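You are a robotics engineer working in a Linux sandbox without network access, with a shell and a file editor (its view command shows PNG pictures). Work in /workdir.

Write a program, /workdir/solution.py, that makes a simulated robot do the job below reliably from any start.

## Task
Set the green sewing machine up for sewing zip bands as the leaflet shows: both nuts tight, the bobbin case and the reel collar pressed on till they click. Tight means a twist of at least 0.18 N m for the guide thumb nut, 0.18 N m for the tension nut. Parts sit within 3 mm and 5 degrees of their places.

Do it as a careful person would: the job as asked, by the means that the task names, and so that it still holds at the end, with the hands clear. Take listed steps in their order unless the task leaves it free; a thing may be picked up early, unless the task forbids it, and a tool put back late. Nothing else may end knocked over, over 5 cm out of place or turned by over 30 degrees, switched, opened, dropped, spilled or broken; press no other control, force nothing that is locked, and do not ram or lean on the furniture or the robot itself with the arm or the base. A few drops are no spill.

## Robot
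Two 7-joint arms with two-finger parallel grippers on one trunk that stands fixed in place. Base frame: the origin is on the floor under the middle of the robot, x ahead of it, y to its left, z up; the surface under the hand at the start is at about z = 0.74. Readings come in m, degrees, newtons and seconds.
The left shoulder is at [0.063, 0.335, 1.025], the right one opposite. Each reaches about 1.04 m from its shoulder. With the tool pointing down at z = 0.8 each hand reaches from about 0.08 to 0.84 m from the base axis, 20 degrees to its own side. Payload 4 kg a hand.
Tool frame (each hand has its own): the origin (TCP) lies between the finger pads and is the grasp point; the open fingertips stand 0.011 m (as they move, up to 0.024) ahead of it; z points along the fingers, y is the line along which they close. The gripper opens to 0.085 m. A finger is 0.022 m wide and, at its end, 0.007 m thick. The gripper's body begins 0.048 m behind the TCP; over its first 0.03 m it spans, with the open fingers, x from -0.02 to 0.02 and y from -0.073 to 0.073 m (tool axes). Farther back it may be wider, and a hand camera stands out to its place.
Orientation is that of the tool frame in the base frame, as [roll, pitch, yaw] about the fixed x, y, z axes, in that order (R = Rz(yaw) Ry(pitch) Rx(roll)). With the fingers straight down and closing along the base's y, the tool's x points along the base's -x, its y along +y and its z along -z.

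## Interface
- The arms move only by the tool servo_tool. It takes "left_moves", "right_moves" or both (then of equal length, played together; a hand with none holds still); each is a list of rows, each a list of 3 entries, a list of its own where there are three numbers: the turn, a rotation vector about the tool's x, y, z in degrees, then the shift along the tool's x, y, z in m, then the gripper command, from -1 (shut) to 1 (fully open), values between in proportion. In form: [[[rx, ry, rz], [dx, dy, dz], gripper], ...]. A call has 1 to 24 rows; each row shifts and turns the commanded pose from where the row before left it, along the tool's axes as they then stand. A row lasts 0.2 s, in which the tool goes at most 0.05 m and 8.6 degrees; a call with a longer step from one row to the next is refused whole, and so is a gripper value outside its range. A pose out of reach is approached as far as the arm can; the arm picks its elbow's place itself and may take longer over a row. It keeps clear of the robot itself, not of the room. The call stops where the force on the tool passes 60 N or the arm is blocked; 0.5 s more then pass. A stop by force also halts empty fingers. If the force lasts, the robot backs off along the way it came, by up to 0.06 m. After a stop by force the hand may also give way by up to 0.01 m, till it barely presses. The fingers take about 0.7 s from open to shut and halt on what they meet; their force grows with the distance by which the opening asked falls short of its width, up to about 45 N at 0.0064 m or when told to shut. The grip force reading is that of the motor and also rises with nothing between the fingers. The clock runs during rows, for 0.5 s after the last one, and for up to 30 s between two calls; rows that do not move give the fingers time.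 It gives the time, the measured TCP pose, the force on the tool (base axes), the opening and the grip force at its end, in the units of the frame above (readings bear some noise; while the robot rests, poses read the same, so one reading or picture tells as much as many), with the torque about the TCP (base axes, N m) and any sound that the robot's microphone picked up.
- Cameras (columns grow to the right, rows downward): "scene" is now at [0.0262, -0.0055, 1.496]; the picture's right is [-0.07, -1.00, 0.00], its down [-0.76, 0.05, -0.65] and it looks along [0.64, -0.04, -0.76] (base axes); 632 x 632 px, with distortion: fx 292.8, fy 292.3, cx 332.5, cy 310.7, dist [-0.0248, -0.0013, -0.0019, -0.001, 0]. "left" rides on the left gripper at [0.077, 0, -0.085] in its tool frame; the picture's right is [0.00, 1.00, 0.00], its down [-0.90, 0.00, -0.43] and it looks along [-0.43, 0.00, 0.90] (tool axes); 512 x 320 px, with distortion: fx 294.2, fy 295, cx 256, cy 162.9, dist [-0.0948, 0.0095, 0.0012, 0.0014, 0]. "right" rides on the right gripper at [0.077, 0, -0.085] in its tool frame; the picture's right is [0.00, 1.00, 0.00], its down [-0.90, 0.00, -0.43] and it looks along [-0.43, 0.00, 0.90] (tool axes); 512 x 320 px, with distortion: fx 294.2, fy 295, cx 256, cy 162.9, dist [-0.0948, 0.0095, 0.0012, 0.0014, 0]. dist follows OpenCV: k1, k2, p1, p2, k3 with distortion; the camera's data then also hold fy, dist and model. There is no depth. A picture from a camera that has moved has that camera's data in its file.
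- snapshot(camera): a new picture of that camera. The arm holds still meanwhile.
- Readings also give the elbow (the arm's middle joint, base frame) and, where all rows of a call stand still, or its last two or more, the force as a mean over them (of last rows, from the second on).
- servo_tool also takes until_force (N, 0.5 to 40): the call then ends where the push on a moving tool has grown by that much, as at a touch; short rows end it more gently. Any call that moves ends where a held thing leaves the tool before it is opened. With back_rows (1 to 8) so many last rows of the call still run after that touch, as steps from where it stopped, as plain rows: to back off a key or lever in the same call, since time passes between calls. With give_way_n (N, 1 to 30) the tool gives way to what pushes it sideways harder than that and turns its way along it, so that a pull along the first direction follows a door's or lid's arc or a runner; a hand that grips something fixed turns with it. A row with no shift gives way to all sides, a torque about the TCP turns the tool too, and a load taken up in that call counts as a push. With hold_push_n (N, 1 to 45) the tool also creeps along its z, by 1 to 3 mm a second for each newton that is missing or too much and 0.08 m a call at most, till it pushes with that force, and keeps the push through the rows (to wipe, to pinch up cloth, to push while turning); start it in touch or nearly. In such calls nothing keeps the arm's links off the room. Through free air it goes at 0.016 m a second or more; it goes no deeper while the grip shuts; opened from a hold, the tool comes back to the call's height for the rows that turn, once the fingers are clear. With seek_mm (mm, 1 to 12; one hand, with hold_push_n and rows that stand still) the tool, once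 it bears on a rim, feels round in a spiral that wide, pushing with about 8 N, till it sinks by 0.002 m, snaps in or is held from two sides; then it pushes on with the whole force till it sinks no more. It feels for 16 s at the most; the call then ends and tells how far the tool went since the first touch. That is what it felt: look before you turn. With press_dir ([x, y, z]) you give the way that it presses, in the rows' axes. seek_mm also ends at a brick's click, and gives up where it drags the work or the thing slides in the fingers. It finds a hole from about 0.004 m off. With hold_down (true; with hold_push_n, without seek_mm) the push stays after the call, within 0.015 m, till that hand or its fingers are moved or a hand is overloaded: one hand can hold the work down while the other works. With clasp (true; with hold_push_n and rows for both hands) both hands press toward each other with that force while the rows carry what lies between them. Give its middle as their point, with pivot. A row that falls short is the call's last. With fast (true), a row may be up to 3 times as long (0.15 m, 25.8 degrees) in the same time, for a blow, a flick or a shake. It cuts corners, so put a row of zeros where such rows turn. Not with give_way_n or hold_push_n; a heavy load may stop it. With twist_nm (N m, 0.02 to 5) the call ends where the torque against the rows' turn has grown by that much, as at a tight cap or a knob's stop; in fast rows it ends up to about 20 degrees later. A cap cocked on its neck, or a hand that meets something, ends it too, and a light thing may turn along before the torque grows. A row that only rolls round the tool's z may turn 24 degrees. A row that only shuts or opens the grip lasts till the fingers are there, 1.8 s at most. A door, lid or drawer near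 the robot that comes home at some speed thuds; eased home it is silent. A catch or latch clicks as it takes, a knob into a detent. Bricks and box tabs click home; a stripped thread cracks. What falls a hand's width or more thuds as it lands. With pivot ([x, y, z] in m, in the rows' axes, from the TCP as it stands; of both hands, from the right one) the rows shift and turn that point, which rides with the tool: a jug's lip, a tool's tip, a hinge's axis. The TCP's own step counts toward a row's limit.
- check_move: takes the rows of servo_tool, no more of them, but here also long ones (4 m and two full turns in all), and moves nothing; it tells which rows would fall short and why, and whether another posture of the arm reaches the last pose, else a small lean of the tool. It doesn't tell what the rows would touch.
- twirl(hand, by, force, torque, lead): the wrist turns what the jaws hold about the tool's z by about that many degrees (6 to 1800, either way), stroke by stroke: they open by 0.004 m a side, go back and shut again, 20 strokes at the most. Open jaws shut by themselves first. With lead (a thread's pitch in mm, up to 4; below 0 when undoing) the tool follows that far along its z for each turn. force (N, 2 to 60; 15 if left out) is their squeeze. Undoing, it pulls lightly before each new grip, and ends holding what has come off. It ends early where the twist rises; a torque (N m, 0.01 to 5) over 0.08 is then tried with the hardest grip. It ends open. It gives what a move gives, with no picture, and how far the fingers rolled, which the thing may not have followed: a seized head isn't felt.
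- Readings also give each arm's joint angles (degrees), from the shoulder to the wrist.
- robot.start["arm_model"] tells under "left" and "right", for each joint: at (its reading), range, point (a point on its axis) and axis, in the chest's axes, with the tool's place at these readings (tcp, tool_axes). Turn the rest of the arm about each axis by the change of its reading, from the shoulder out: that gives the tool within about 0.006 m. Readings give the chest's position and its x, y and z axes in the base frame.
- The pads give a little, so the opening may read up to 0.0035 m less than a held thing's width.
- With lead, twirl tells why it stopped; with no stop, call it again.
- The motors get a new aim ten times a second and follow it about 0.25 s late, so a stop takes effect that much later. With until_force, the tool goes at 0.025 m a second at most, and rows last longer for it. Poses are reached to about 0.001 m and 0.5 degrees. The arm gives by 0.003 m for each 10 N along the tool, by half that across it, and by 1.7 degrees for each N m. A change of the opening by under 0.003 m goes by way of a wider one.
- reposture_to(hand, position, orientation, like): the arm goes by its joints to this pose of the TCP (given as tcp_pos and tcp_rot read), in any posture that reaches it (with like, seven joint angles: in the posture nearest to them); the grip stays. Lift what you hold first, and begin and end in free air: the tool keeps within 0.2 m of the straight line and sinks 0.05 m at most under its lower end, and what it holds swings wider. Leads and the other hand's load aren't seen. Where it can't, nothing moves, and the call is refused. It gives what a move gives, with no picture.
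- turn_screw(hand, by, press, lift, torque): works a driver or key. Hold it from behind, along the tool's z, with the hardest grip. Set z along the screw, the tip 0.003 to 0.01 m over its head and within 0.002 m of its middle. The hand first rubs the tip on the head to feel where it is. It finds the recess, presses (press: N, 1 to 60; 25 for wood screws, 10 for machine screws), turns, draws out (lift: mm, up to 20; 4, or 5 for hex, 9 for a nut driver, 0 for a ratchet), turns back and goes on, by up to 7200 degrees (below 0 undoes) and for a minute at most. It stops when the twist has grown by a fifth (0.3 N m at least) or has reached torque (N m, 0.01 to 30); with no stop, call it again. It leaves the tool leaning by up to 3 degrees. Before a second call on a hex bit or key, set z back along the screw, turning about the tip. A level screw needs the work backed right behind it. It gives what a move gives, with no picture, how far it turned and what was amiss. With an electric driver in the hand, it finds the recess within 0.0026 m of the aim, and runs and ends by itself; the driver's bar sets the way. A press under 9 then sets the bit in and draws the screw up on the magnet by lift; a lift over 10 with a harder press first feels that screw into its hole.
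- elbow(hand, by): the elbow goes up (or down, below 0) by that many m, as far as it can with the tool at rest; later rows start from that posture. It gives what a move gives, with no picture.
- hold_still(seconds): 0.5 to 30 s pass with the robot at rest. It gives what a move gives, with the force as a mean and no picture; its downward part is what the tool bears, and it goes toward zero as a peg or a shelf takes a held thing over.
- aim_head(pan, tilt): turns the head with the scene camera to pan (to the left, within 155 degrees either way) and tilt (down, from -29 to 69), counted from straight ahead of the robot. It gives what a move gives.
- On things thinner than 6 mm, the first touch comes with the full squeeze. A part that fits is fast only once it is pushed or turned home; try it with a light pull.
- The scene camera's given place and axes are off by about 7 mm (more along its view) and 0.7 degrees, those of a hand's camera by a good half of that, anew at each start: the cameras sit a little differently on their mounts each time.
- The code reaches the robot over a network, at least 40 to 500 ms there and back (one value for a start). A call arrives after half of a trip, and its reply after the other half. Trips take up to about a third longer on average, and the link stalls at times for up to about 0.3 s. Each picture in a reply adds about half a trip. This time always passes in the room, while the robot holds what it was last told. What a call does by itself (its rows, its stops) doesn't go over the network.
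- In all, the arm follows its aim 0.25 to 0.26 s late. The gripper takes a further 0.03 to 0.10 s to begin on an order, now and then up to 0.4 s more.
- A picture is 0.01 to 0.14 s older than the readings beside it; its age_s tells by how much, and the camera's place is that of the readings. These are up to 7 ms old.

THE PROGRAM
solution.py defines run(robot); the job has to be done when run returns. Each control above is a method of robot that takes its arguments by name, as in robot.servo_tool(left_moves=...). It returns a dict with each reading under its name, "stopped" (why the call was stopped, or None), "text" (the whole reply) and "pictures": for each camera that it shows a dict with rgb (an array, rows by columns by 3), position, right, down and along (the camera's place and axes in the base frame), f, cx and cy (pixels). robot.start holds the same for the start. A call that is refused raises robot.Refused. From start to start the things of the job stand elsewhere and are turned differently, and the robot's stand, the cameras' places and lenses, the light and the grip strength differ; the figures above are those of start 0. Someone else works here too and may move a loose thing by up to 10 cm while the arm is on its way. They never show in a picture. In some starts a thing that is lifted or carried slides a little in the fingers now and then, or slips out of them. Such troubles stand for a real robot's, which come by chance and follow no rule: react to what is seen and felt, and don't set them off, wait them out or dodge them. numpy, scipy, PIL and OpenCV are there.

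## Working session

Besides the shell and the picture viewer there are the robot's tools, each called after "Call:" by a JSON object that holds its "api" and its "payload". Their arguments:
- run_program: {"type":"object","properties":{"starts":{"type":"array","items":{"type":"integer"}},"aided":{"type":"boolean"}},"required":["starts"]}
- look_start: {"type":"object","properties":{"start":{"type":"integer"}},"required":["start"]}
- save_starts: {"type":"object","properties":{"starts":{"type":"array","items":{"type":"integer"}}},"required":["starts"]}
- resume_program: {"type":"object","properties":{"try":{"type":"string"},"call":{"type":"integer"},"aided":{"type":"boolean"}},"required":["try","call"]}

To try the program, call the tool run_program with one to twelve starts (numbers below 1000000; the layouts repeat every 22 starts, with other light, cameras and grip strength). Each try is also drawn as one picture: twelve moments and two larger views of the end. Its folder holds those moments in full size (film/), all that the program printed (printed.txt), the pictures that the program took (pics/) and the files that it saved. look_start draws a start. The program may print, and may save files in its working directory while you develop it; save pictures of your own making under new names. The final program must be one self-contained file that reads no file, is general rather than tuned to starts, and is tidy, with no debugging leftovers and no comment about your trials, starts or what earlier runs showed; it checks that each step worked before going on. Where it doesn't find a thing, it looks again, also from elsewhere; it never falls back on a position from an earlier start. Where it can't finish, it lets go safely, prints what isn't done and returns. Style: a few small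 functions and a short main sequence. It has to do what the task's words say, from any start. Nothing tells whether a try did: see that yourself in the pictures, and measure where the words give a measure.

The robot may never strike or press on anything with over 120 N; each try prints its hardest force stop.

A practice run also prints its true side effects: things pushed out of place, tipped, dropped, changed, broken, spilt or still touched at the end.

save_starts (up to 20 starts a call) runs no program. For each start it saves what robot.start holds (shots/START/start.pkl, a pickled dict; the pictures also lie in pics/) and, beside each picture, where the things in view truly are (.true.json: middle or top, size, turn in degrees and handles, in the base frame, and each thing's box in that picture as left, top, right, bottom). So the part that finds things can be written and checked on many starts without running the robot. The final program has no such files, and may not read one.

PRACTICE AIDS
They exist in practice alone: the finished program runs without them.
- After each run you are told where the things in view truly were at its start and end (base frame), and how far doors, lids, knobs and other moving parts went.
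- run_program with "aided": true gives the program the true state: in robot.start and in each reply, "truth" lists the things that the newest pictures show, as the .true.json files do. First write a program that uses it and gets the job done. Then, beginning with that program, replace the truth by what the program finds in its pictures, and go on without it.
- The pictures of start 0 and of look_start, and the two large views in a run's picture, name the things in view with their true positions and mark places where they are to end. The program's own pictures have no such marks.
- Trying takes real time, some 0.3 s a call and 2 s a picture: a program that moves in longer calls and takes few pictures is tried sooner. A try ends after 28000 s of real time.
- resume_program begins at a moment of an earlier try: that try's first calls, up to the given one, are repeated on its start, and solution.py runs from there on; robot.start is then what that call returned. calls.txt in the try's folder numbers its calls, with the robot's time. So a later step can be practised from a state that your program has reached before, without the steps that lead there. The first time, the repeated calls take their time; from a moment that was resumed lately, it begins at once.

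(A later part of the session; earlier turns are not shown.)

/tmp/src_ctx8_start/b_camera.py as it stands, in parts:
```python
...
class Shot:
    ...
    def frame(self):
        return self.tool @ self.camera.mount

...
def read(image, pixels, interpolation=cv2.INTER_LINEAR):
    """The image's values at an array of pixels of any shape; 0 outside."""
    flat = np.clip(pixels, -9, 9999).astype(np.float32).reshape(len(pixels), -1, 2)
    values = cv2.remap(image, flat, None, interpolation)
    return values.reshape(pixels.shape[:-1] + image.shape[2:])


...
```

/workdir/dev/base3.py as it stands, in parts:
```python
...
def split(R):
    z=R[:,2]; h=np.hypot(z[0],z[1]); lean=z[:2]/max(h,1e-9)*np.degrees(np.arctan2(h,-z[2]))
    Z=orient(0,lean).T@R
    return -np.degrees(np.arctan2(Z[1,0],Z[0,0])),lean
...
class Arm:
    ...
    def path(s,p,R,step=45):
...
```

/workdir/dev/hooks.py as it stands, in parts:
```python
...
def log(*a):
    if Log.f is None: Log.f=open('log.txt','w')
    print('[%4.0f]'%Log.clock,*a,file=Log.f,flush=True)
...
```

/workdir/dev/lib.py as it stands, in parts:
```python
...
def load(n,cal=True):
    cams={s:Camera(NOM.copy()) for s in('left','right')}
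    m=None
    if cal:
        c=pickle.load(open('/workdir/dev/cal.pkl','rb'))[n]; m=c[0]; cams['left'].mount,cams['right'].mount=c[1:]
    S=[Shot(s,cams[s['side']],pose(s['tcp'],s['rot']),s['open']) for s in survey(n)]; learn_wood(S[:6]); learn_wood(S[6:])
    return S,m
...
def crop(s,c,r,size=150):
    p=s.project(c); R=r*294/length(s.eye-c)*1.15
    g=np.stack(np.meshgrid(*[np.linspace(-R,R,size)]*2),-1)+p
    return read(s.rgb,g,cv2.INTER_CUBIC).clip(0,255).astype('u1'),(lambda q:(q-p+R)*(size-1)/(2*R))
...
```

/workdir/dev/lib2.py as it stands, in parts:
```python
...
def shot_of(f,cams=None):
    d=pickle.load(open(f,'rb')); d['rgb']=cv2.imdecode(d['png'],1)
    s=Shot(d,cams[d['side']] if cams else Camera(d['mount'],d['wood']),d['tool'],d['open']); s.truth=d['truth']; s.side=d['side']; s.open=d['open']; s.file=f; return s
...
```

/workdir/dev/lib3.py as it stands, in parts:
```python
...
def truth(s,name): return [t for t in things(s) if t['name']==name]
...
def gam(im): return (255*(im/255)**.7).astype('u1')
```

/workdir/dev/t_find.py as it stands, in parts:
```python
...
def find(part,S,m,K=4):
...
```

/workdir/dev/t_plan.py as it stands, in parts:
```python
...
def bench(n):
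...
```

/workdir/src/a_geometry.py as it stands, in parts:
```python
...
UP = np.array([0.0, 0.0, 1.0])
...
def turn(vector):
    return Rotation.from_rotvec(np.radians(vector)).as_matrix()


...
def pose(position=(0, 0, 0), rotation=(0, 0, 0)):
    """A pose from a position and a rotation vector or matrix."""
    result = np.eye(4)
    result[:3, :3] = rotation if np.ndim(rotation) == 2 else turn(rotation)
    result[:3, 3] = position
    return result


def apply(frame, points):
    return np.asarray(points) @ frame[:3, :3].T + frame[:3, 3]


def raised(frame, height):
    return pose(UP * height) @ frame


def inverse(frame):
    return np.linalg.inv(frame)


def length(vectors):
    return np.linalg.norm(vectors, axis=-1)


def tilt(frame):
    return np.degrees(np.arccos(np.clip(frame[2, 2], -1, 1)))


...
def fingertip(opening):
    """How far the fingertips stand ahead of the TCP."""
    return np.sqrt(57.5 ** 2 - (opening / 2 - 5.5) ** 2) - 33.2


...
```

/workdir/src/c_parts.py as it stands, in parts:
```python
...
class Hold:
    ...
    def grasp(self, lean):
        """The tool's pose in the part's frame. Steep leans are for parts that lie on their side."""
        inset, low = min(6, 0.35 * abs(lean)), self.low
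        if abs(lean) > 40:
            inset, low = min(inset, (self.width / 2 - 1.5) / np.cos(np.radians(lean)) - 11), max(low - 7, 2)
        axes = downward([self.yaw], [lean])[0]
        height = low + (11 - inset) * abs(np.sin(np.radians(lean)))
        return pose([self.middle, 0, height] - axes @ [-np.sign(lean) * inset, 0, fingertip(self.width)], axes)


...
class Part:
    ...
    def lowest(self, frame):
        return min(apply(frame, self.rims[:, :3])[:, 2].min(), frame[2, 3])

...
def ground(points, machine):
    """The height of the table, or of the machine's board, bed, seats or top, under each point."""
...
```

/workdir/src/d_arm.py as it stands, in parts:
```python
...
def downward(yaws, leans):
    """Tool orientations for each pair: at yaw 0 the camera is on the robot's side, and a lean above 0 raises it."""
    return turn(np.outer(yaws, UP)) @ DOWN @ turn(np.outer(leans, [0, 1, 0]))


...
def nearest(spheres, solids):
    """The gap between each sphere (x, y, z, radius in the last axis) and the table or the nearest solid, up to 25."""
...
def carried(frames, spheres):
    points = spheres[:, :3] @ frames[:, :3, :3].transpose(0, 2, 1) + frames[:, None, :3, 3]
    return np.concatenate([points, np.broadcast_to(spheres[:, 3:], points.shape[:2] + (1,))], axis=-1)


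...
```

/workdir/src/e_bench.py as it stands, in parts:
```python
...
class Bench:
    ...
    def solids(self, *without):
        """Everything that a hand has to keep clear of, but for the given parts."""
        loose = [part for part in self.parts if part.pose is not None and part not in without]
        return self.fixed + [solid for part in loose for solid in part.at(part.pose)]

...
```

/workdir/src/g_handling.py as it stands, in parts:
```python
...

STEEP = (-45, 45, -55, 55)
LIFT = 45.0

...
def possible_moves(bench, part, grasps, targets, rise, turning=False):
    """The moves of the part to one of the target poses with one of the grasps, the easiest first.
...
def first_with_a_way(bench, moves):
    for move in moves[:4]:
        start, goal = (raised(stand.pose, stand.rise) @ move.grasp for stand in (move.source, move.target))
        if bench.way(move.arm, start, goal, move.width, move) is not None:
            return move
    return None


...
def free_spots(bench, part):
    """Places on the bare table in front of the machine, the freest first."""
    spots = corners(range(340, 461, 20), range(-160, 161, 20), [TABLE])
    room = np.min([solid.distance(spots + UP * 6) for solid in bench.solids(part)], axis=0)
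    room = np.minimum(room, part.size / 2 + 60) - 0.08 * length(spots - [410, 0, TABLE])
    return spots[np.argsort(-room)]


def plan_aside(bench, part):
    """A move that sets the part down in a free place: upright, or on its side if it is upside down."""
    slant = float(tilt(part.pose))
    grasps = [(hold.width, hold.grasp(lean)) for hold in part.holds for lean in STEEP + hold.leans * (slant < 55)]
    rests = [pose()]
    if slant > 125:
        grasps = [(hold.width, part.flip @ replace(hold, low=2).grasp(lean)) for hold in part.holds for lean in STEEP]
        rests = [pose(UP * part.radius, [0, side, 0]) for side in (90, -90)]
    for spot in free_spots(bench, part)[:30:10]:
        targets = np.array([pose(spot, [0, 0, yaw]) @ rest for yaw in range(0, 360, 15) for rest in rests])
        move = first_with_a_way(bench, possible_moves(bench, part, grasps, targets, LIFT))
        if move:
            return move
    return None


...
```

```bash
cd /workdir && cat > dev/drop_sum.py <<'E'
import sys,re,glob
for f in sorted(glob.glob('/workdir/runs/%03d_start*/log.txt'%int(sys.argv[1]))):
    if len(sys.argv)>2 and f.split('/')[-2].split('start')[1] not in sys.argv[2:]: continue
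    print('==',f.split('/')[-2]); line=''
    for l in open(f):
        l=re.sub(r'\s+',' ',re.sub(r'array|np.float64|[()\']','',l)).strip(); t=l[:l.find(']')+1].replace(' ',''); b=l[l.find(']')+2:]
        if b.startswith('DROP'): print(line); line=t+b[4:].replace('.','')+':'
        elif b.startswith('inspect'):
            m=re.search(r'-> \[(.*?)\], (\d+), sure ([\d.]+), shots, (\d+), true, (.*)',b)
            if not m: line+=' x'
            else:
                e=re.match(r'\[(.*?)\], (\d+)',m[5]); err=max(abs(float(v)) for v in e[1].split(',')) if e else -1
                line+=' @%s t%s%s'%(','.join('%.0f'%float(v) for v in m[1].split(',')),m[2],'' if 0<=err<3 else '(ERR %.0f s%s)'%(err,m[4]))
        elif b.startswith('MOVE'): line+=' '+b.split()[1]
        elif b.startswith('TROUBLE') and 'slipped' not in b: line+=' !'+' '.join(b.split()[-4:])
        elif b.startswith('FAILED'): line+=' FAILED '+b[-40:]
        elif b.startswith('seated'): line+=' OK'
    print(line)
E
python dev/drop_sum.py 44 | cut -c1-420
```

```text
== 044_start0
 @523,368,740 t0 @471,140,740 t0 fit
[181] bobbin case [473 141 815]: @472,142,740 t0 fit OK @467,312,756 t0 fit
[281] large bobbin [594 50 824]: @578,61,764 t33 !a grip on it @578,61,764 t35 !a grip on it @578,61,763 t33 !a grip on it @578,61,763 t33 !a grip on it @578,61,764 t34 !a grip on it @578,61,764 t33 !a grip on it @578,61,764 t34 !a grip on it @578,61,764 t34 !a grip on it @578,61,764 t34 !a grip on it @578,61,764 t33 !a grip on it @578,61,764 t33 !a grip on it @578,61,763 t34 !a grip on it @578,61,763 t33 !a grip on 
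[624] zip guide [382 -23 855]: @396,-24,740 t0 fit OK @526,-291,750 t0 fit
[742] guide thumb nut [ 526 -290 812]: @525,-288,750 t0 fit @513,-429,756 t0 fit
[850] tension disc [ 513 -428 825]: @512,-428,756 t0 fit OK @496,-495,756 t0 fit
[960] tension disc [ 602 -87 1033]: @602,-86,951 t0 !a grip on it x x x x @602,-85,954 t0(ERR 3 s123) @602,-85,954 t0(ERR 3 s125) fit @602,-86,954 t0(ERR 4 s128) fit OK @602,-85,954 t0(ERR 3 s132) !stayed on its seat @602,-86,951 t0 !a grip on it x x x x @602,-86,954 t0(ERR 4 s164) @603,-86,951 t0 !a grip on it x x x x @603,-86,951 t0 x x x x @603,-86,951 t0 x x x x @603,-86,951 t0 FAILED c the tension disc is nowher
[2018] cone dish [ 600 -457 892]: @606,-456,756 t0(ERR 4 s255) fit !proper hold of it @598,-452,748 t0 fit OK @791,-473,740 t0 fit
[2133] small thread cone [ 603 -318 981]: x @627,-337,776 t100 set_down @378,-20,740 t0 fit OK @729,63,740 t0 fit
[2452] zip reel [647 99 871]: @662,86,776 t0 fit OK @546,219,748 t0 fit
[2548] reel collar [550 142 877]: @552,141,785 t0 fit OK
== 044_start1
 @586,254,745 t17 set_down
[172] bobbin case [454 72 816]: @512,153,740 t0 fit OK @577,365,756 t0 fit
[276] large bobbin [584 340 836]: @578,364,756 t0 fit OK @757,467,740 t0 set_down
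[367] bay cover plate [762 478 807]: @757,465,740 t0 set_down @400,-20,740 t0 fit OK @833,-423,740 t0 fit
[520] zip guide [ 850 -394 808]: @832,-416,740 t0 fit OK @440,-405,740 t0 fit
[622] guide thumb nut [ 438 -406 813]: @437,-405,740 t0 fit @578,-426,756 t0 fit @535,-376,747 t26 set_down !proper hold of it @534,-376,746 t24 set_down
[815] tension disc [353 -35 881]: @271,-47,740 t0 fit OK @578,-357,756 t0 fit
[936] tension disc [ 648 -38 1034]: @651,-36,951 t0 !a grip on it x @674,-53,776 t0 @674,-53,776 t0 !a grip on it @674,-54,776 t0 !a grip on it @674,-54,776 t0 !a grip on it @674,-54,776 t0 !a grip on it @674,-53,776 t0 !a grip on it @674,-53,776 t0 !a grip on it @674,-53,776 t0 !a grip on it @674,-54,776 t0 !a grip on it @674,-54,776 t0 !a grip on it @674,-54,776 t0 !a grip on it @674,-54,776 t0 !a grip on it @674,-
[1291] cone dish [ 715 -360 826]: @717,-364,756 t0 fit OK @882,-198,740 t0 fit
[1383] small thread cone [ 875 -196 871]: @881,-200,740 t0 fit OK @655,189,750 t0 set_down
[1492] reel collar [399 -0 814]: @488,67,740 t0 fit
[1529] zip reel [489 66 816]: @487,67,740 t0 fit OK @388,14,740 t0 fit OK
== 044_start12
 @602,269,750 t0 fit
[173] bobbin case [603 269 825]: @611,299,754 t180 set_down @396,-10,740 t0 fit !proper hold of it @349,42,740 t0 fit OK @528,415,756 t0 fit @527,414,756 t0 fit
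[457] large bobbin [533 389 839]: @527,414,756 t0 fit OK @732,462,744 t6 set_down
[568] bay cover plate [394 -11 814]: @401,2,740 t0 fit OK @764,42,740 t0 set_down
[690] zip guide [ 671 47 1025]: @737,32,740 t0 set_down @380,1,740 t0 fit OK @726,-68,740 t0 fit
[877] guide thumb nut [ 730 -101 922]:
== 044_start16
 @485,271,748 t0 @534,232,745 t14 set_down
[188] bobbin case [400 -40 812]: @399,-38,740 t0 fit @400,-41,740 t0 fit OK @541,348,756 t0 fit
[308] large bobbin [580 119 850]: @591,154,762 t88 set_down @381,-20,740 t0 fit OK @677,384,745 t5 set_down
[460] bay cover plate [387 -60 812]: @400,-51,740 t0 fit @426,-33,740 t0 fit OK @827,-457,740 t0 set_down
[616] zip guide [ 836 -456 796]: @830,-457,740 t0 set_down @360,-61,740 t0 fit OK @753,-303,740 t0 fit
[788] guide thumb nut [ 442 -230 985]: @294,-188,756 t180 set_down @380,-20,754 t90 set_down @380,-19,740 t0 fit @510,-443,756 t0 fit
[1016] tension disc [ 601 -86 1032]: @602,-85,951 t0 fit OK @499,-510,756 t0 fit
[1081] tension disc [ 548 -298 1059]: @459,-318,740 t0 fit OK @485,271,748 t0 fit
[1186] tension spring [ 601 -82 1043]: x x @590,-62,946 t0 @590,-62,946 t0 fit OK @426,54,740 t0 fit
[1473] tension nut [ 601 -85 1042]: x x x
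== 044_start20
 @458,485,740 t0 fit
[168] bobbin case [574 166 827]: x @533,229,766 t180 set_down !where it was seen @533,228,767 t180 set_down !where it was seen @533,228,768 t180 set_down !where it was seen @533,228,768 t180 set_down @372,-44,740 t0 fit OK @523,407,756 t0 fit
[628] large bobbin [593 150 825]: @590,164,767 t2 fit OK @679,351,748 t0 fit
[707] bay cover plate [679 339 804]: @678,352,748 t0 fit OK @535,-215,750 t0 set_down
[809] zip guide [ 430 -154 854]: @431,-171,740 t0 set_down @340,-80,740 t0 fit OK @765,-188,740 t0 fit
[966] guide thumb nut [ 727 -189 892]: @776,-212,756 t180 set_down @375,-63,753 t88 set_down @380,-61,740 t0 fit @480,-308,756 t0 fit
[1173] tension disc [ 481 -309 820]: @478,-308,756 t0 fit OK @479,-375,756 t0 fit
[1271] tension disc [ 601 14 1033]: @601,15,958 t0 fit OK @696,465,740 t0 fit
[1346] tension spring [ 601 16 1043]: @602,15,965 t0 fit OK @633,520,740 t0 fit
[1420] tension nut [616 414 864]: @682,465,756 t180 set_down @381,-60,754 t86 set_down @381,-60,740 t0 fit @620,-315,756 t0 fit
[1636] cone dish [ 620 -314 821]: @619,-314,756 t0 fit OK @721,-479,740 t0 fit
[1721] small thread cone [ 606 -204 933]: @607,-201,760 t0 fit OK @424,33,740 t0 fit
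[1799] zip reel [552 242 847]: @552,242,754 t0 fit OK @691,46,746 t24 set_down
[1875] reel collar [ 590 96 1082]:
== 044_start3
 @511,192,740 t0 @438,196,740 t0 fit
[226] bobbin case [557 75 829]: x x x @522,125,770 t180(ERR 4 s59) @523,125,768 t180 set_down !where it was seen x x x x x x x x x x x x FAILED se the bobbin case is nowhere to be seen @711,-566,740 t0 set_down
[1462] zip guide [ 721 -569 810]: @715,-567,740 t0 set_down @360,-41,740 t0 fit OK @874,-233,740 t0 set_down
[1655] guide thumb nut [ 736 -335 878]: @794,-350,756 t180 set_down @401,-20,753 t88 set_down @326,42,740 t0 fit @522,-404,756 t0 fit
[1953] tension disc [ 424 -275 1015]: @470,-306,740 t0 fit OK @527,-472,756 t0 fit
[2082] tension disc [ 557 -127 1037]: @530,-153,776 t0 fit OK @511,192,740 t0 fit
[2228] tension spring [ 561 -48 1065]: @558,-147,781 t89 !a grip on it @547,-159,782 t88 !a grip on it @558,-146,777 t89(ERR 6 s233) !a grip on it @550,-155,777 t89(ERR 6 s235) !a grip on it @558,-147,777 t90(ERR 6 s237) !a grip on it @545,-158,782 t84 !a grip on it @545,-157,780 t87 !a grip on it @545,-158,782 t85 !a grip on it @545,-157,778 t81(ERR 3 s247) !a grip on it @545,-158,782 t85 !a grip on it @545,-157,775
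[2546] cone dish [ 662 -401 811]: @662,-400,756 t0 fit OK @805,-207,740 t0 fit
[2653] small thread cone [ 610 -304 941]: @653,-283,785 t109 !a grip on it @653,-283,785 t109 !a grip on it @653,-282,785 t108 !a grip on it @653,-282,785 t109 !a grip on it @653,-283,786 t109 !a grip on it @653,-283,785 t109 !a grip on it @653,-282,785 t109 !a grip on it @653,-283,785 t109 !a grip on it @653,-283,785 t109 !a grip on it @653,-282,785 t109 !a grip on it @653,-283,785 t109 !a grip on it @653,-282,784 t
[2980] reel collar [400 60 960]: @747,97,740 t0 fit
[3024] zip reel [632 122 854]: @697,56,767 t88 set_down @380,-19,740 t0(ERR -1 s319) fit !go onto its seat @380,-20,740 t0 fit !go onto its seat @381,-20,740 t0 fit !go onto its seat @378,-18,740 t0 fit !go onto its seat @380,-21,740 t0 fit !go onto its seat @380,-19,740 t0 fit !go onto its seat @381,-21,740 t0(ERR -1 s343) fit OK @404,64,740 t0 fit OK
== 044_start5
 @756,372,740 t0 fit
[162] bobbin case [757 371 803]: @755,372,740 t0 fit OK @503,457,756 t0 fit
[258] large bobbin [401 305 868]: @459,319,740 t0 fit OK @654,249,750 t0 fit
[357] bay cover plate [665 253 806]: @650,247,750 t0 fit OK @699,-440,746 t14 set_down
[454] zip guide [ 444 -257 864]: @515,-307,743 t8 set_down @380,-1,740 t0 fit OK @624,-219,750 t0 fit
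[610] guide thumb nut [ 472 -251 872]: @392,-339,753 t87 !a grip on it @392,-339,752 t88 !a grip on it @393,-339,752 t88 !a grip on it @392,-339,753 t88 !a grip on it @393,-339,752 t88 !a grip on it @392,-339,753 t88 !a grip on it @392,-339,753 t88 !a grip on it @392,-339,752 t87 !a grip on it @393,-339,752 t88 !a grip on it @393,-339,752 t88 !a grip on it @393,-339,752 t88 !a grip on it @392,-339,752 t88 !a grip on 
[923] tension disc [ 603 15 1034]: x x @541,-430,756 t0 x @541,-430,756 t0 !a grip on it x @542,-430,756 t0 x x x x x x x x x x x x x x x x x x x FAILED c the tension disc is nowhere to be seen @667,-342,756 t0 fit
[2030] cone dish [ 652 -312 849]: @665,-342,756 t0 fit OK @827,-117,740 t0 fit
[2127] small thread cone [ 736 -188 943]: @778,-163,740 t0 fit OK @829,16,740 t0 fit
[2237] zip reel [689 241 870]: @698,236,746 t13 set_down @399,-0,740 t0 fit OK @763,477,740 t0 fit
[2385] reel collar [662 366 843]: @692,403,740 t0 fit OK
== 044_start8
 @474,378,740 t0 @428,-10,740 t0 fit
[179] bobbin case [458 52 836]: @461,37,740 t0 fit OK @508,299,756 t0 fit
[270] large bobbin [519 234 850]: @522,252,748 t0 fit OK @698,320,746 t8 set_down
[360] bay cover plate [517 126 849]: @574,184,753 t7 set_down @400,-0,740 t0 fit OK @725,-325,740 t0 set_down
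[522] zip guide [403 24 814]: @381,7,740 t0 fit OK @547,-300,750 t0 fit
[641] guide thumb nut [ 542 -298 816]: @569,-283,766 t180 set_down !way of the fingers @569,-282,765 t180 set_down @401,4,753 t87 set_down @401,-1,740 t0 fit @451,-408,756 t0 fit
[945] tension disc [ 600 -86 1034]: x x x x x x x x x x x x x x x x x x x x x x x x x x x FAILED c the tension disc is nowhere to be seen @588,-440,756 t0 fit
[1791] cone dish [ 588 -440 826]: @588,-440,756 t0 fit OK @771,-66,740 t0 fit
[1899] small thread cone [ 743 -304 1045]: @799,-290,740 t0 fit OK @774,-215,740 t0 fit
[1987] zip reel [ 774 -214 808]: @774,-215,740 t0 fit OK @426,352,740 t0 fit
[2087] reel collar [552 142 845]: @551,141,785 t0 fit OK
```

```bash
cd /workdir && cat dev/t_plan.py dev/lib3.py dev/lib2.py dev/lib.py
```

```text
from lib2 import *
from multiprocessing import Pool
def log(*a): pass
class Fake:
    def __init__(s,n): s.start=pickle.load(open(f'/workdir/shots/{n}/start.pkl','rb'))
def bench(n):
    b=Bench(Fake(n)); D=Data(n); m=D.m
    for a in b.arms: a.aim=a.tool=a.home; a.swivel=0
    b.arms[0].camera,b.arms[1].camera=D.cams['left'],D.cams['right']
    b.machine=m; b.body=[s.moved(m) for s in BODY]; b.fixed=b.body+[s.moved(m) for s in CONTROLS+POSTS+SEATS]+backdrop(D.survey,m)
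    b.parts=true_parts(n).parts
    for p in b.parts:
        if p.t['tilt']<3: p.pose=settled(b,p,p.pose)
        else:
            V=next(D.close(p.name))[1]; p.pose=max(sightings(p,V,m,b.solids(p),3,20),key=lambda g:g.sure).pose
    return b
def follow(a,route): a.trail=np.vstack([a.trail,route])[-12:]; a.aim=a.tool=frames_of(route[-1:])[0]
Arm.follow=follow
def unfold(a): a.swivel=0
Arm.unfold=unfold
def job(n):
    b=bench(n); out=[]
    for part in b.parts:
        for _ in range(4):
            t=time.time(); cur=(neighbours(b,part,b.seat_of(part),22)+[part])[0]; m=plan_fitting(b,part) if cur is part else None; direct=m is not None
            try:
                m=m or plan_aside(b,cur)
                if not m: raise Trouble('no grip')
                t=time.time()-t; a=m.arm; a.opening=m.source.opening
                b.travel(a,raised(m.source.pose,LIFT)@m.grasp); b.held=m; a.opening=m.width
                b.travel(a,raised(m.target.pose,part.seat.rise+14 if direct else LIFT)@m.grasp); b.held=None
            except Trouble as e: out.append((n,cur.name,'TROUBLE',str(e))); b.held=None; cur.pose=b.seat_of(cur); break
            out.append((n,cur.name,'fit' if direct else 'ASIDE',a.side[0],m.width,round(np.degrees(np.arcsin(m.grasp[2,0]))),round(tilt(cur.pose)),round(m.source.cost),round(m.source.opening-m.width),round(m.target.cost),round(m.target.opening-m.width),round(a.setting(m.target.pose@m.grasp)[3]),int(m.target.stroke),round(t,1)))
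            cur.pose=m.target.pose
            if direct: part.done=True; break
    return out
if __name__=='__main__':
    R=sum(Pool(2).map(job,[int(a) for a in sys.argv[1:]] or range(22)),[])
    for k in NAMES:
        print(k); F=[r for r in R if r[1]==k and r[2]=='fit']
        if F:
            print('   ',' '.join('%d%s%+d/%d,%d%s'%(r[0],r[3],r[5],r[7],r[9],'s%d'%r[12] if r[12] else '') for r in F),'t',max(r[-1] for r in F), 'small spare',sum(r[8]<16 for r in F),sum(r[10]<10 for r in F))
        for r in R:
            if r[1]==k and r[2]!='fit': print('     ',r)
from lib2 import *
def log(*a): pass
def things(shot):
    T=getattr(shot,'truth',None) or []
    return T.get('things',[]) if isinstance(T,dict) else T
def S(run,n,i): return shot_of('/workdir/runs/%03d_start%d/s%03d.pkl'%(run,n,i))
def truth(s,name): return [t for t in things(s) if t['name']==name]
def machine(run,n):
    l=open('/workdir/runs/%03d_start%d/log.txt'%(run,n)).read(); v=l[l.index('machine')+9:]; v=np.array(v[:v.index(']')].split(),float)
    return pose(v,[0,0,-90])
def P(name): return next(p for p in make_parts() if p.name==name)
def gam(im): return (255*(im/255)**.7).astype('u1')
from lib import *
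import os
def rdir(n): return glob.glob(f'/workdir/runs/0[23][890]_start{n}')[-1] if n in(0,4) else (glob.glob(f'/workdir/runs/029_start{n}')+glob.glob(f'/workdir/runs/030_start{n}'))[0]
def shot_of(f,cams=None):
    d=pickle.load(open(f,'rb')); d['rgb']=cv2.imdecode(d['png'],1)
    s=Shot(d,cams[d['side']] if cams else Camera(d['mount'],d['wood']),d['tool'],d['open']); s.truth=d['truth']; s.side=d['side']; s.open=d['open']; s.file=f; return s
class Data:
    def __init__(s,n):
        s.n=n; s.d=f'/workdir/runs/028_start{n}' if n in(0,4) else rdir(n); I=pickle.load(open(s.d+'/index.pkl','rb')); s.m=I['machine']; s.idx=I['idx']
        s.cams={k:Camera(*v) for k,v in I['cams'].items()}; s.body=[b.moved(s.m) for b in BODY]; s.c={}
        if os.path.exists(s.d+'/recal.pkl'): s.m,s.cams['left'].mount,s.cams['right'].mount=pickle.load(open(s.d+'/recal.pkl','rb'))
    def __getitem__(s,i):
        if i not in s.c: s.c[i]=shot_of(s.d+'/s%03d.pkl'%i,s.cams)
        return s.c[i]
    @property
    def survey(s): return [s[i] for i in range(16)]
    def close(s,name):
        for k,c,a,b in s.idx:
            if k==name:
                T=[t for t in s[a].truth+s[b].truth if t['name']==k]
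                if T:
                    t=min(T,key=lambda t:length(np.array(t['centre'])*1e3-c))
                    if length(np.array(t['centre'])*1e3-c)<1: yield t,[s[a],s[b]]

class true_parts:
    def __init__(s,n):
        s.parts=make_parts(); T=list(TT[n])
        for p in s.parts:
            t=next((t for t in T if t['name']==p.name),None); T.remove(t); p.t=t
            p.c=np.multiply(t['centre'],1e3); p.pose=pose(p.c,turn([0,0,t['yaw']])@turn([t['tilt'],0,0]))@pose(-np.mean(p.extent,0))

def overlay(s,part,f,r=None,size=200,c=None):
    c=part.middle(f) if c is None else c; im,to=crop(s,c,r or part.size*.55+6,size); im=(255*(im/255)**.6).astype('u1')
    for q in to(outline(part,f,s,[])[1]): cv2.circle(im,tuple(q.round().astype(int).tolist()),1,(0,255,0),-1)
    return im
import glob,sys,pickle,time
sys.path.insert(0,'/workdir')
from dev.data import *
DEBUG={}
for f in sorted(glob.glob('/workdir/src/[a-y]_*.py')): exec(compile(open(f).read(),f,'exec'))
NOM=pose([76.7,0,-84.3],np.array([[0,1,0],[-np.cos(np.radians(25.46)),0,-np.sin(np.radians(25.46))],[-np.sin(np.radians(25.46)),0,np.cos(np.radians(25.46))]]).T)
TT=pickle.load(open('/workdir/dev/truth.pkl','rb'))
def load(n,cal=True):
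    cams={s:Camera(NOM.copy()) for s in('left','right')}
    m=None
    if cal:
        c=pickle.load(open('/workdir/dev/cal.pkl','rb'))[n]; m=c[0]; cams['left'].mount,cams['right'].mount=c[1:]
    S=[Shot(s,cams[s['side']],pose(s['tcp'],s['rot']),s['open']) for s in survey(n)]; learn_wood(S[:6]); learn_wood(S[6:])
    return S,m
def old_shots():
    c=pickle.load(open('/workdir/dev/cal.pkl','rb'))[0]; S0,_=load(0); cams={'left':S0[0].camera,'right':S0[-1].camera}; out=[]
    for f in sorted(glob.glob('/workdir/runs/0[012]*_start0/shot_*.pkl')):
        s=pickle.load(open(f,'rb'))
        if not s.get('truth') or 'rot' not in s or np.ndim(s['rot'])!=2: continue
        sh=Shot(s,cams[s['side']],pose(np.array(s['tcp'])*1e3,s['rot']),s['open']*1e3); T=s['truth']
        sh.truth=T.get('things',[]) if isinstance(T,dict) else T; sh.file=f[14:]; sh.open=s['open']*1e3; out.append(sh)
    return out,c[0]
def crop(s,c,r,size=150):
    p=s.project(c); R=r*294/length(s.eye-c)*1.15
    g=np.stack(np.meshgrid(*[np.linspace(-R,R,size)]*2),-1)+p
    return read(s.rgb,g,cv2.INTER_CUBIC).clip(0,255).astype('u1'),(lambda q:(q-p+R)*(size-1)/(2*R))
NAMES=['bobbin case','large bobbin','bay cover plate','zip guide','guide thumb nut','tension disc','tension spring','tension nut','cone dish','small thread cone','zip reel','reel collar']
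```

```bash
cd /workdir && cat > /tmp/m1.py <<'E'
import sys; sys.path.insert(0,'/workdir/dev')
from lib3 import *
import re
def shots_at(run,n,name,t0,k=2):
    out=[]
    for f in sorted(glob.glob('/workdir/runs/%03d_start%d/s*.pkl'%(run,n))):
        d=pickle.load(open(f,'rb'))
        if d['clock']>t0:
            out.append(shot_of(f))
            if len(out)==k: break
    return out
rows=[]
for n,name,t0,R in [(0,'large bobbin',283,55),(1,'tension disc',1000,90),(3,'bobbin case',330,60),(3,'tension spring',2290,60),(3,'small thread cone',2660,110),(5,'guide thumb nut',640,70)]:
    ims=[]
    for s in shots_at(44,n,name,t0):
        T=truth(s,name)
        if T:
            c=min((np.multiply(t['centre'],1e3) for t in T),key=lambda c:length(c-s.eye)+ (500 if c[2]>900 else 0)); t=[t for t in T if abs(t['centre'][0]*1e3-c[0])<.1][0]
            print(n,name,s.file[-8:],c,t['tilt'],t['yaw']); ims.append(gam(crop(s,c,R,300)[0]))
        else: ims.append(gam(cv2.resize(s.rgb,(300,300)))); print(n,name,s.file[-8:],'none')
    rows.append(np.vstack(ims))
cv2.imwrite('/workdir/v/a.png',np.hstack(rows)[...,::-1])
E
python /tmp/m1.py
```

```text
0 large bobbin s033.pkl [576.  64. 770.] 34 39.0
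0 large bobbin s034.pkl [576.  64. 770.] 34 39.0
1 tension disc s099.pkl [675. -53. 779.] 0 40.0
1 tension disc s100.pkl [675. -53. 779.] 0 40.0
3 bobbin case s038.pkl [524. 125. 760.] 152 -178.0
3 bobbin case s039.pkl [524. 125. 760.] 152 -178.0
3 tension spring s232.pkl [ 551. -151.  783.] 90 -50.0
3 tension spring s233.pkl [ 551. -151.  783.] 90 -50.0
3 small thread cone s272.pkl [ 700. -292.  768.] 108 177.0
3 small thread cone s273.pkl [ 700. -292.  768.] 108 177.0
5 guide thumb nut s065.pkl [ 387. -344.  753.] 90 -47.0
5 guide thumb nut s066.pkl [ 387. -344.  753.] 90 -47.0
```

View /workdir/v/a.png

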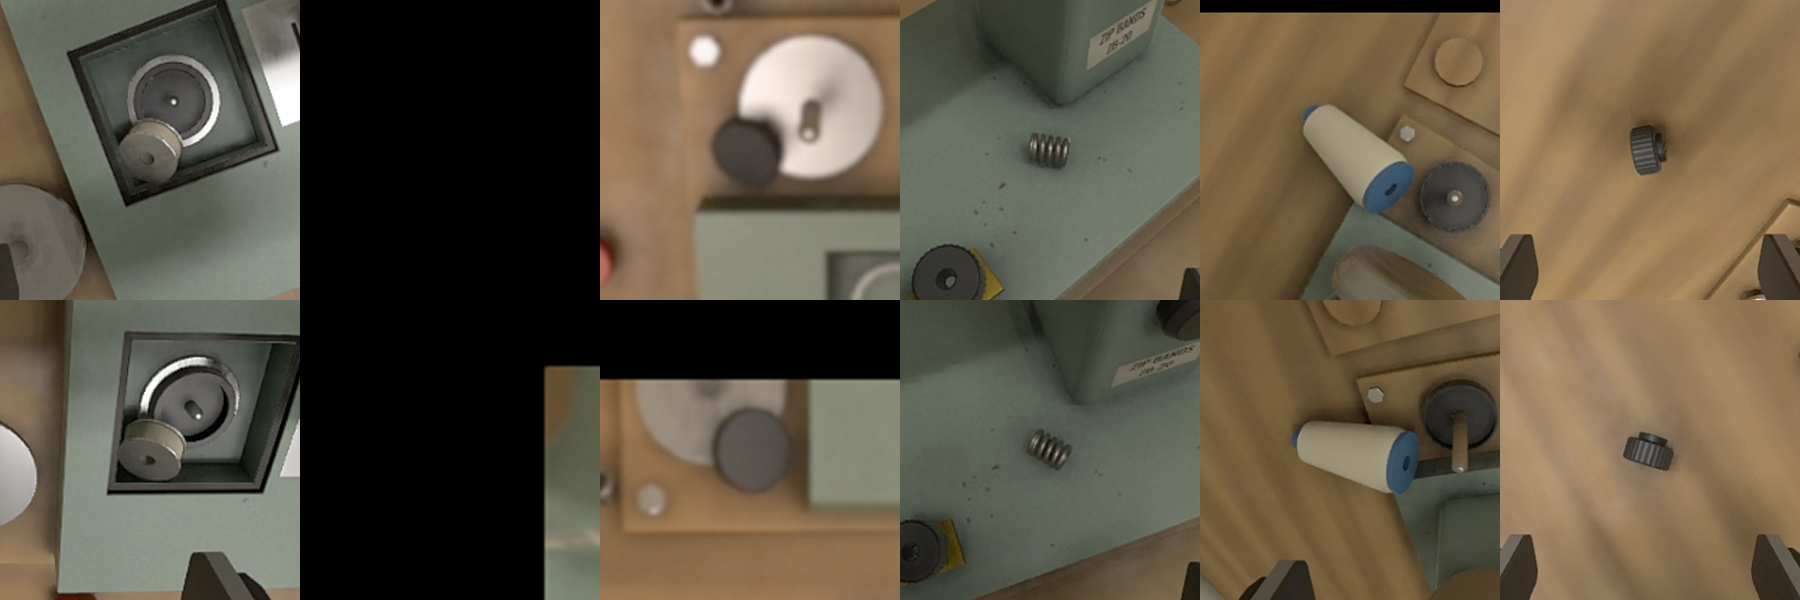

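```bash
cd /workdir && cat > /tmp/sub.py <<'E'
def sub(f,a,b,n=1):
    s=open(f).read(); assert s.count(a)>=1,(f,a); assert n==0 or s.count(a)==n,(f,a,s.count(a)); open(f,'w').write(s.replace(a,b))
def func(f,name,text):
    import re
    s=open(f).read(); m=re.search(r'^def %s\(.*?(?=\n\n\n|\Z)'%name,s,re.S|re.M); open(f,'w').write(s[:m.start()]+text.strip('\n')+('\n' if m.end()==len(s) else '')+s[m.end():])
A,B,C,D,E,F,G,H=('/workdir/src/%s.py'%x for x in 'a_geometry b_camera c_parts d_arm e_bench f_stock g_handling h_main'.split())
E
cat > dev/t_lying.py <<'E'
from t_plan import *
def job(seed):
    rng=np.random.default_rng(seed); n=int(rng.integers(22)); b=bench(n); out=[]
    for k in (1,4,7,8,10,11,12):
        p=b.parts[k]; old=p.pose
        for _ in range(3):
            while 1:
                xy=rng.uniform([300,-500],[820,500]); lie=pose(rotation=turn([0,0,rng.uniform(0,360)])@turn([0,90,0]))
                f=pose([*xy,ground(np.array([[*xy,760]]),b.machine)[0]-p.lowest(lie)])@lie
                if nearest(carried(raised(f,1)[None],p.spheres),b.solids(p)).min()>0: break
            p.pose=f; seq=''; t=time.time()
            for i in range(3):
                m=plan_aside(b,p)
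                if not m: seq+='X'; break
                p.pose=m.target.pose; seq+='U' if tilt(p.pose)<5 else 'S'
                if seq[-1]=='U': break
            l=apply(inverse(b.machine),f[:3,3])
            out.append((p.name,seq,xy.round(),l.round(),round(np.degrees(np.arctan2(f[1,2],f[0,2]))),round(time.time()-t,1)))
        p.pose=old
    return out
if __name__=='__main__':
    R=sum(Pool(2).map(job,range(int(sys.argv[1]))),[])
    import collections
    for k in dict.fromkeys(r[0] for r in R): print(k,dict(collections.Counter(r[1] for r in R if r[0]==k)),max(r[-1] for r in R if r[0]==k))
    if len(sys.argv)>2:
        for r in R:
            if r[1][-1]!='U': print(*r)
E
cd /workdir && time OMP_NUM_THREADS=1 python dev/t_lying.py 6
```

```text
large bobbin {'X': 5, 'U': 13} 0.7
guide thumb nut {'U': 11, 'X': 7} 0.1
tension spring {'U': 13, 'X': 5} 5.7
tension nut {'U': 16, 'X': 2} 1.1
small thread cone {'U': 11, 'X': 7} 1.8
zip reel {'U': 17, 'X': 1} 2.5
reel collar {'U': 17, 'X': 1} 3.2
real	0m28.105s
user	0m48.702s
sys	0m1.777s
```

```bash
cd /workdir && python - <<'E'
import sys; sys.path.insert(0,'/tmp')
from sub import *
sub(C,'''        """The tool's pose in the part's frame. Steep leans are for parts that lie on their side."""
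        inset, low = min(6, 0.35 * abs(lean)), self.low
        if abs(lean) > 40:
            inset, low = min(inset, (self.width / 2 - 1.5) / np.cos(np.radians(lean)) - 11), max(low - 7, 2)
        axes = downward([self.yaw], [lean])[0]
        height = low + (11 - inset) * abs(np.sin(np.radians(lean)))
        return pose([self.middle, 0, height] - axes @ [-np.sign(lean) * inset, 0, fingertip(self.width)], axes)
''','''        """The tool's pose in the part's frame. Leans over 40 degrees are for parts that lie on their side."""
        sine, cosine = abs(np.sin(np.radians(lean))), abs(np.cos(np.radians(lean)))
        inset, low, beyond = min(6, 0.35 * abs(lean)), self.low, 0
        if abs(lean) > 60:
            inset, beyond = 0, np.clip(self.width / 2 - 2.5 - 11 * cosine, 1, 10)
        elif abs(lean) > 40:
            inset, low = min(inset, (self.width / 2 - 1.5) / cosine - 11), max(low - 7, 2)
        axes = downward([self.yaw], [lean])[0]
        tips = [-np.sign(lean) * inset, 0, fingertip(self.width) - beyond]
        return pose([self.middle, 0, low + (11 - inset) * sine] - axes @ tips, axes)
''')
sub(G,'''STEEP = (-45, 45, -55, 55)
''','''STEEP = (-45, 45, -55, 55)                                      # leans that can set a lying part upright
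ASTRIDE = (-90, 90, -70, 70, -110, 110, -125, 125, -135, 135)   # leans that can set a part down on its side
''')
func(G,'plan_aside','''
def plan_aside(bench, part):
    """A move that sets the part down in a free place: upright if that can be done, else on its side."""
    upright = [(hold.width, hold.grasp(lean)) for hold in part.holds for lean in STEEP + hold.leans]
    lying = [(hold.width, hold.grasp(lean)) for hold in part.holds for lean in ASTRIDE if part.round]
    sides = [pose(UP * part.radius, [0, side, 0]) for side in (90, -90)]
    for (grasps, rests), spot in itertools.product([(upright, [pose()]), (lying, sides)], free_spots(bench, part)[:30:10]):
        targets = np.array([pose(spot, [0, 0, yaw]) @ rest for yaw in range(0, 360, 15) for rest in rests])
        move = first_with_a_way(bench, possible_moves(bench, part, grasps, targets, LIFT))
        if move:
            return move
    return None
''')
sub(C,'''        if abs(lean) > 60:
''','''        if abs(lean) > 120:
            return pose(UP * self.top, [180, 0, 0]) @ replace(self, low=2).grasp(lean)
        if abs(lean) > 60:
''') if 0 else None
E
sed -n '/^def plan_aside/,/^def plan_unh/p' src/g_handling.py | head -20
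```

```text
def plan_aside(bench, part):
    """A move that sets the part down in a free place: upright if that can be done, else on its side."""
    upright = [(hold.width, hold.grasp(lean)) for hold in part.holds for lean in STEEP + hold.leans]
    lying = [(hold.width, hold.grasp(lean)) for hold in part.holds for lean in ASTRIDE if part.round]
    sides = [pose(UP * part.radius, [0, side, 0]) for side in (90, -90)]
    for (grasps, rests), spot in itertools.product([(upright, [pose()]), (lying, sides)], free_spots(bench, part)[:30:10]):
        targets = np.array([pose(spot, [0, 0, yaw]) @ rest for yaw in range(0, 360, 15) for rest in rests])
        move = first_with_a_way(bench, possible_moves(bench, part, grasps, targets, LIFT))
        if move:
            return move
    return None


def plan_unhooking(bench, part):
```

```bash
cd /workdir && python - <<'E'
import sys; sys.path.insert(0,'/tmp')
from sub import *
sub(G,'''STEEP = (-45, 45, -55, 55)                                      # leans that can set a lying part upright
ASTRIDE = (-90, 90, -70, 70, -110, 110, -125, 125, -135, 135)   # leans that can set a part down on its side
''','''STEEP = (-45, 45, -55, 55)                  # leans with which a part can be turned by a right angle
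ASTRIDE = (-90, 90, -70, 70, -110, 110)     # leans with which a lying part can be carried as it lies
''')
func(G,'plan_aside','''
def plan_aside(bench, part):
    """A move that sets the part down in a free place: upright if that can be done, else on its side."""
    slant, hold = float(tilt(part.pose)), part.holds[0]
    upright = [(hold.width, hold.grasp(lean)) for hold in part.holds for lean in STEEP + hold.leans * (slant < 55)]
    lying = [(hold.width, hold.grasp(lean)) for lean in ASTRIDE * part.round]
    if slant > 125:
        lying += [(hold.width, part.flip @ replace(hold, low=2).grasp(lean)) for lean in STEEP]
    for grasps, rests in (upright, [pose()]), (lying, [pose(UP * part.radius, [0, side, 0]) for side in (90, -90)]):
        for spot in free_spots(bench, part)[:30:10]:
            targets = np.array([pose(spot, [0, 0, yaw]) @ rest for yaw in range(0, 360, 15) for rest in rests])
            move = first_with_a_way(bench, possible_moves(bench, part, grasps, targets, LIFT))
            if move:
                return move
    return None
''')
E
time OMP_NUM_THREADS=1 python dev/t_lying.py 10 v
```

```text
large bobbin {'X': 5, 'U': 21, 'SU': 4} 2.3
guide thumb nut {'U': 20, 'X': 6, 'SU': 4} 0.5
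tension spring {'U': 21, 'X': 7, 'SU': 2} 6.0
tension nut {'U': 24, 'X': 3, 'SU': 3} 0.9
small thread cone {'U': 21, 'SU': 5, 'X': 3, 'SSU': 1} 3.0
zip reel {'U': 28, 'SU': 2} 2.4
reel collar {'U': 26, 'X': 3, 'SU': 1} 2.7
large bobbin X [ 440. -459.] [ 329. -147.   13.] 6 0.3
guide thumb nut X [ 520. -472.] [342. -67.  13.] 45 0.2
guide thumb nut X [649. 147.] [-277.   62.   13.] -138 0.3
tension nut X [ 597. -178.] [48. 10. 49.] -146 0.2
small thread cone X [378. -50.] [ -80. -209.   26.] -73 0.1
guide thumb nut X [ 592. -350.] [220.   5.  23.] 156 0.1
guide thumb nut X [648. -77.] [-52.  61.  49.] -132 0.2
tension spring X [635. -93.] [-36.  48.  42.] -174 0.2
tension spring X [604. -29.] [-1. 18. 42.] -82 0.3
guide thumb nut X [557.   0.] [ 20. -30.  48.] -15 0.1
tension spring X [651. -24.] [44. 64. 42.] 78 0.2
tension nut X [ 539. -138.] [158. -48.  49.] 61 0.2
small thread cone X [776.  37.] [-17. 189.  26.] -65 0.1
reel collar X [ 623. -262.] [283.  36.  14.] -178 0.2
large bobbin X [720.  15.] [ 55. 133.  13.] 103 0.3
guide thumb nut X [ 639. -265.] [336.  52.  13.] 157 0.2
tension spring X [ 752. -273.] [343. 166.   7.] -38 0.1
large bobbin X [813. 133.] [-113.  227.   13.] -117 0.1
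tension nut X [466. -82.] [ 102. -121.   14.] -41 0.2
large bobbin X [727. 297.] [-277.  140.   13.] 168 0.1
tension spring X [627.  14.] [ 6. 40. 42.] 179 0.2
small thread cone X [ 753. -139.] [159. 166.  26.] -145 0.1
reel collar X [ 529. -260.] [280. -58.  14.] 145 0.2
large bobbin X [ 813. -181.] [202. 226.  13.] -76 0.1
tension spring X [621. -48.] [68. 34. 42.] -141 0.3
tension spring X [615. -22.] [42. 28. 42.] -75 0.2
reel collar X [472. 233.] [-213. -115.   14.] -56 0.2
real	0m48.392s
user	1m31.229s
sys	0m2.054s
```

```bash
cd /workdir && sed -i 's/p.pose=f; seq=.., t=time.time()/XX/; s/            p.pose=f; seq=/            p.pose=f; near=neighbours(b,p,f,90); keep=[o.pose for o in near]\n            for o in near: o.pose=None\n            seq=/; s/^            l=apply(inverse/            for o,q in zip(near,keep): o.pose=q\n            l=apply(inverse/' dev/t_lying.py && time OMP_NUM_THREADS=1 python dev/t_lying.py 10 v
```

```text
large bobbin {'U': 23, 'SU': 6, 'X': 1} 58.4
guide thumb nut {'U': 22, 'X': 4, 'SU': 4} 51.5
tension spring {'U': 22, 'X': 6, 'SU': 2} 6.7
tension nut {'U': 24, 'X': 3, 'SU': 3} 0.9
small thread cone {'U': 22, 'SU': 5, 'SSU': 1, 'X': 2} 3.0
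zip reel {'U': 29, 'SU': 1} 2.6
reel collar {'U': 27, 'X': 1, 'SU': 2} 2.7
guide thumb nut X [649. 147.] [-277.   62.   13.] -138 0.1
tension nut X [ 597. -178.] [48. 10. 49.] -146 0.2
guide thumb nut X [ 592. -350.] [220.   5.  23.] 156 0.1
guide thumb nut X [648. -77.] [-52.  61.  49.] -132 0.2
tension spring X [635. -93.] [-36.  48.  42.] -174 0.2
tension spring X [604. -29.] [-1. 18. 42.] -82 0.2
guide thumb nut X [557.   0.] [ 20. -30.  48.] -15 0.2
tension spring X [651. -24.] [44. 64. 42.] 78 0.2
tension nut X [ 539. -138.] [158. -48.  49.] 61 0.2
small thread cone X [776.  37.] [-17. 189.  26.] -65 0.1
reel collar X [ 623. -262.] [283.  36.  14.] -178 0.2
tension nut X [466. -82.] [ 102. -121.   14.] -41 0.1
tension spring X [627.  14.] [ 6. 40. 42.] 179 0.2
small thread cone X [ 753. -139.] [159. 166.  26.] -145 0.1
large bobbin X [ 813. -181.] [202. 226.  13.] -76 0.1
tension spring X [621. -48.] [68. 34. 42.] -141 0.2
tension spring X [615. -22.] [42. 28. 42.] -75 0.2
real	1m44.731s
user	3m20.666s
sys	0m1.947s
```

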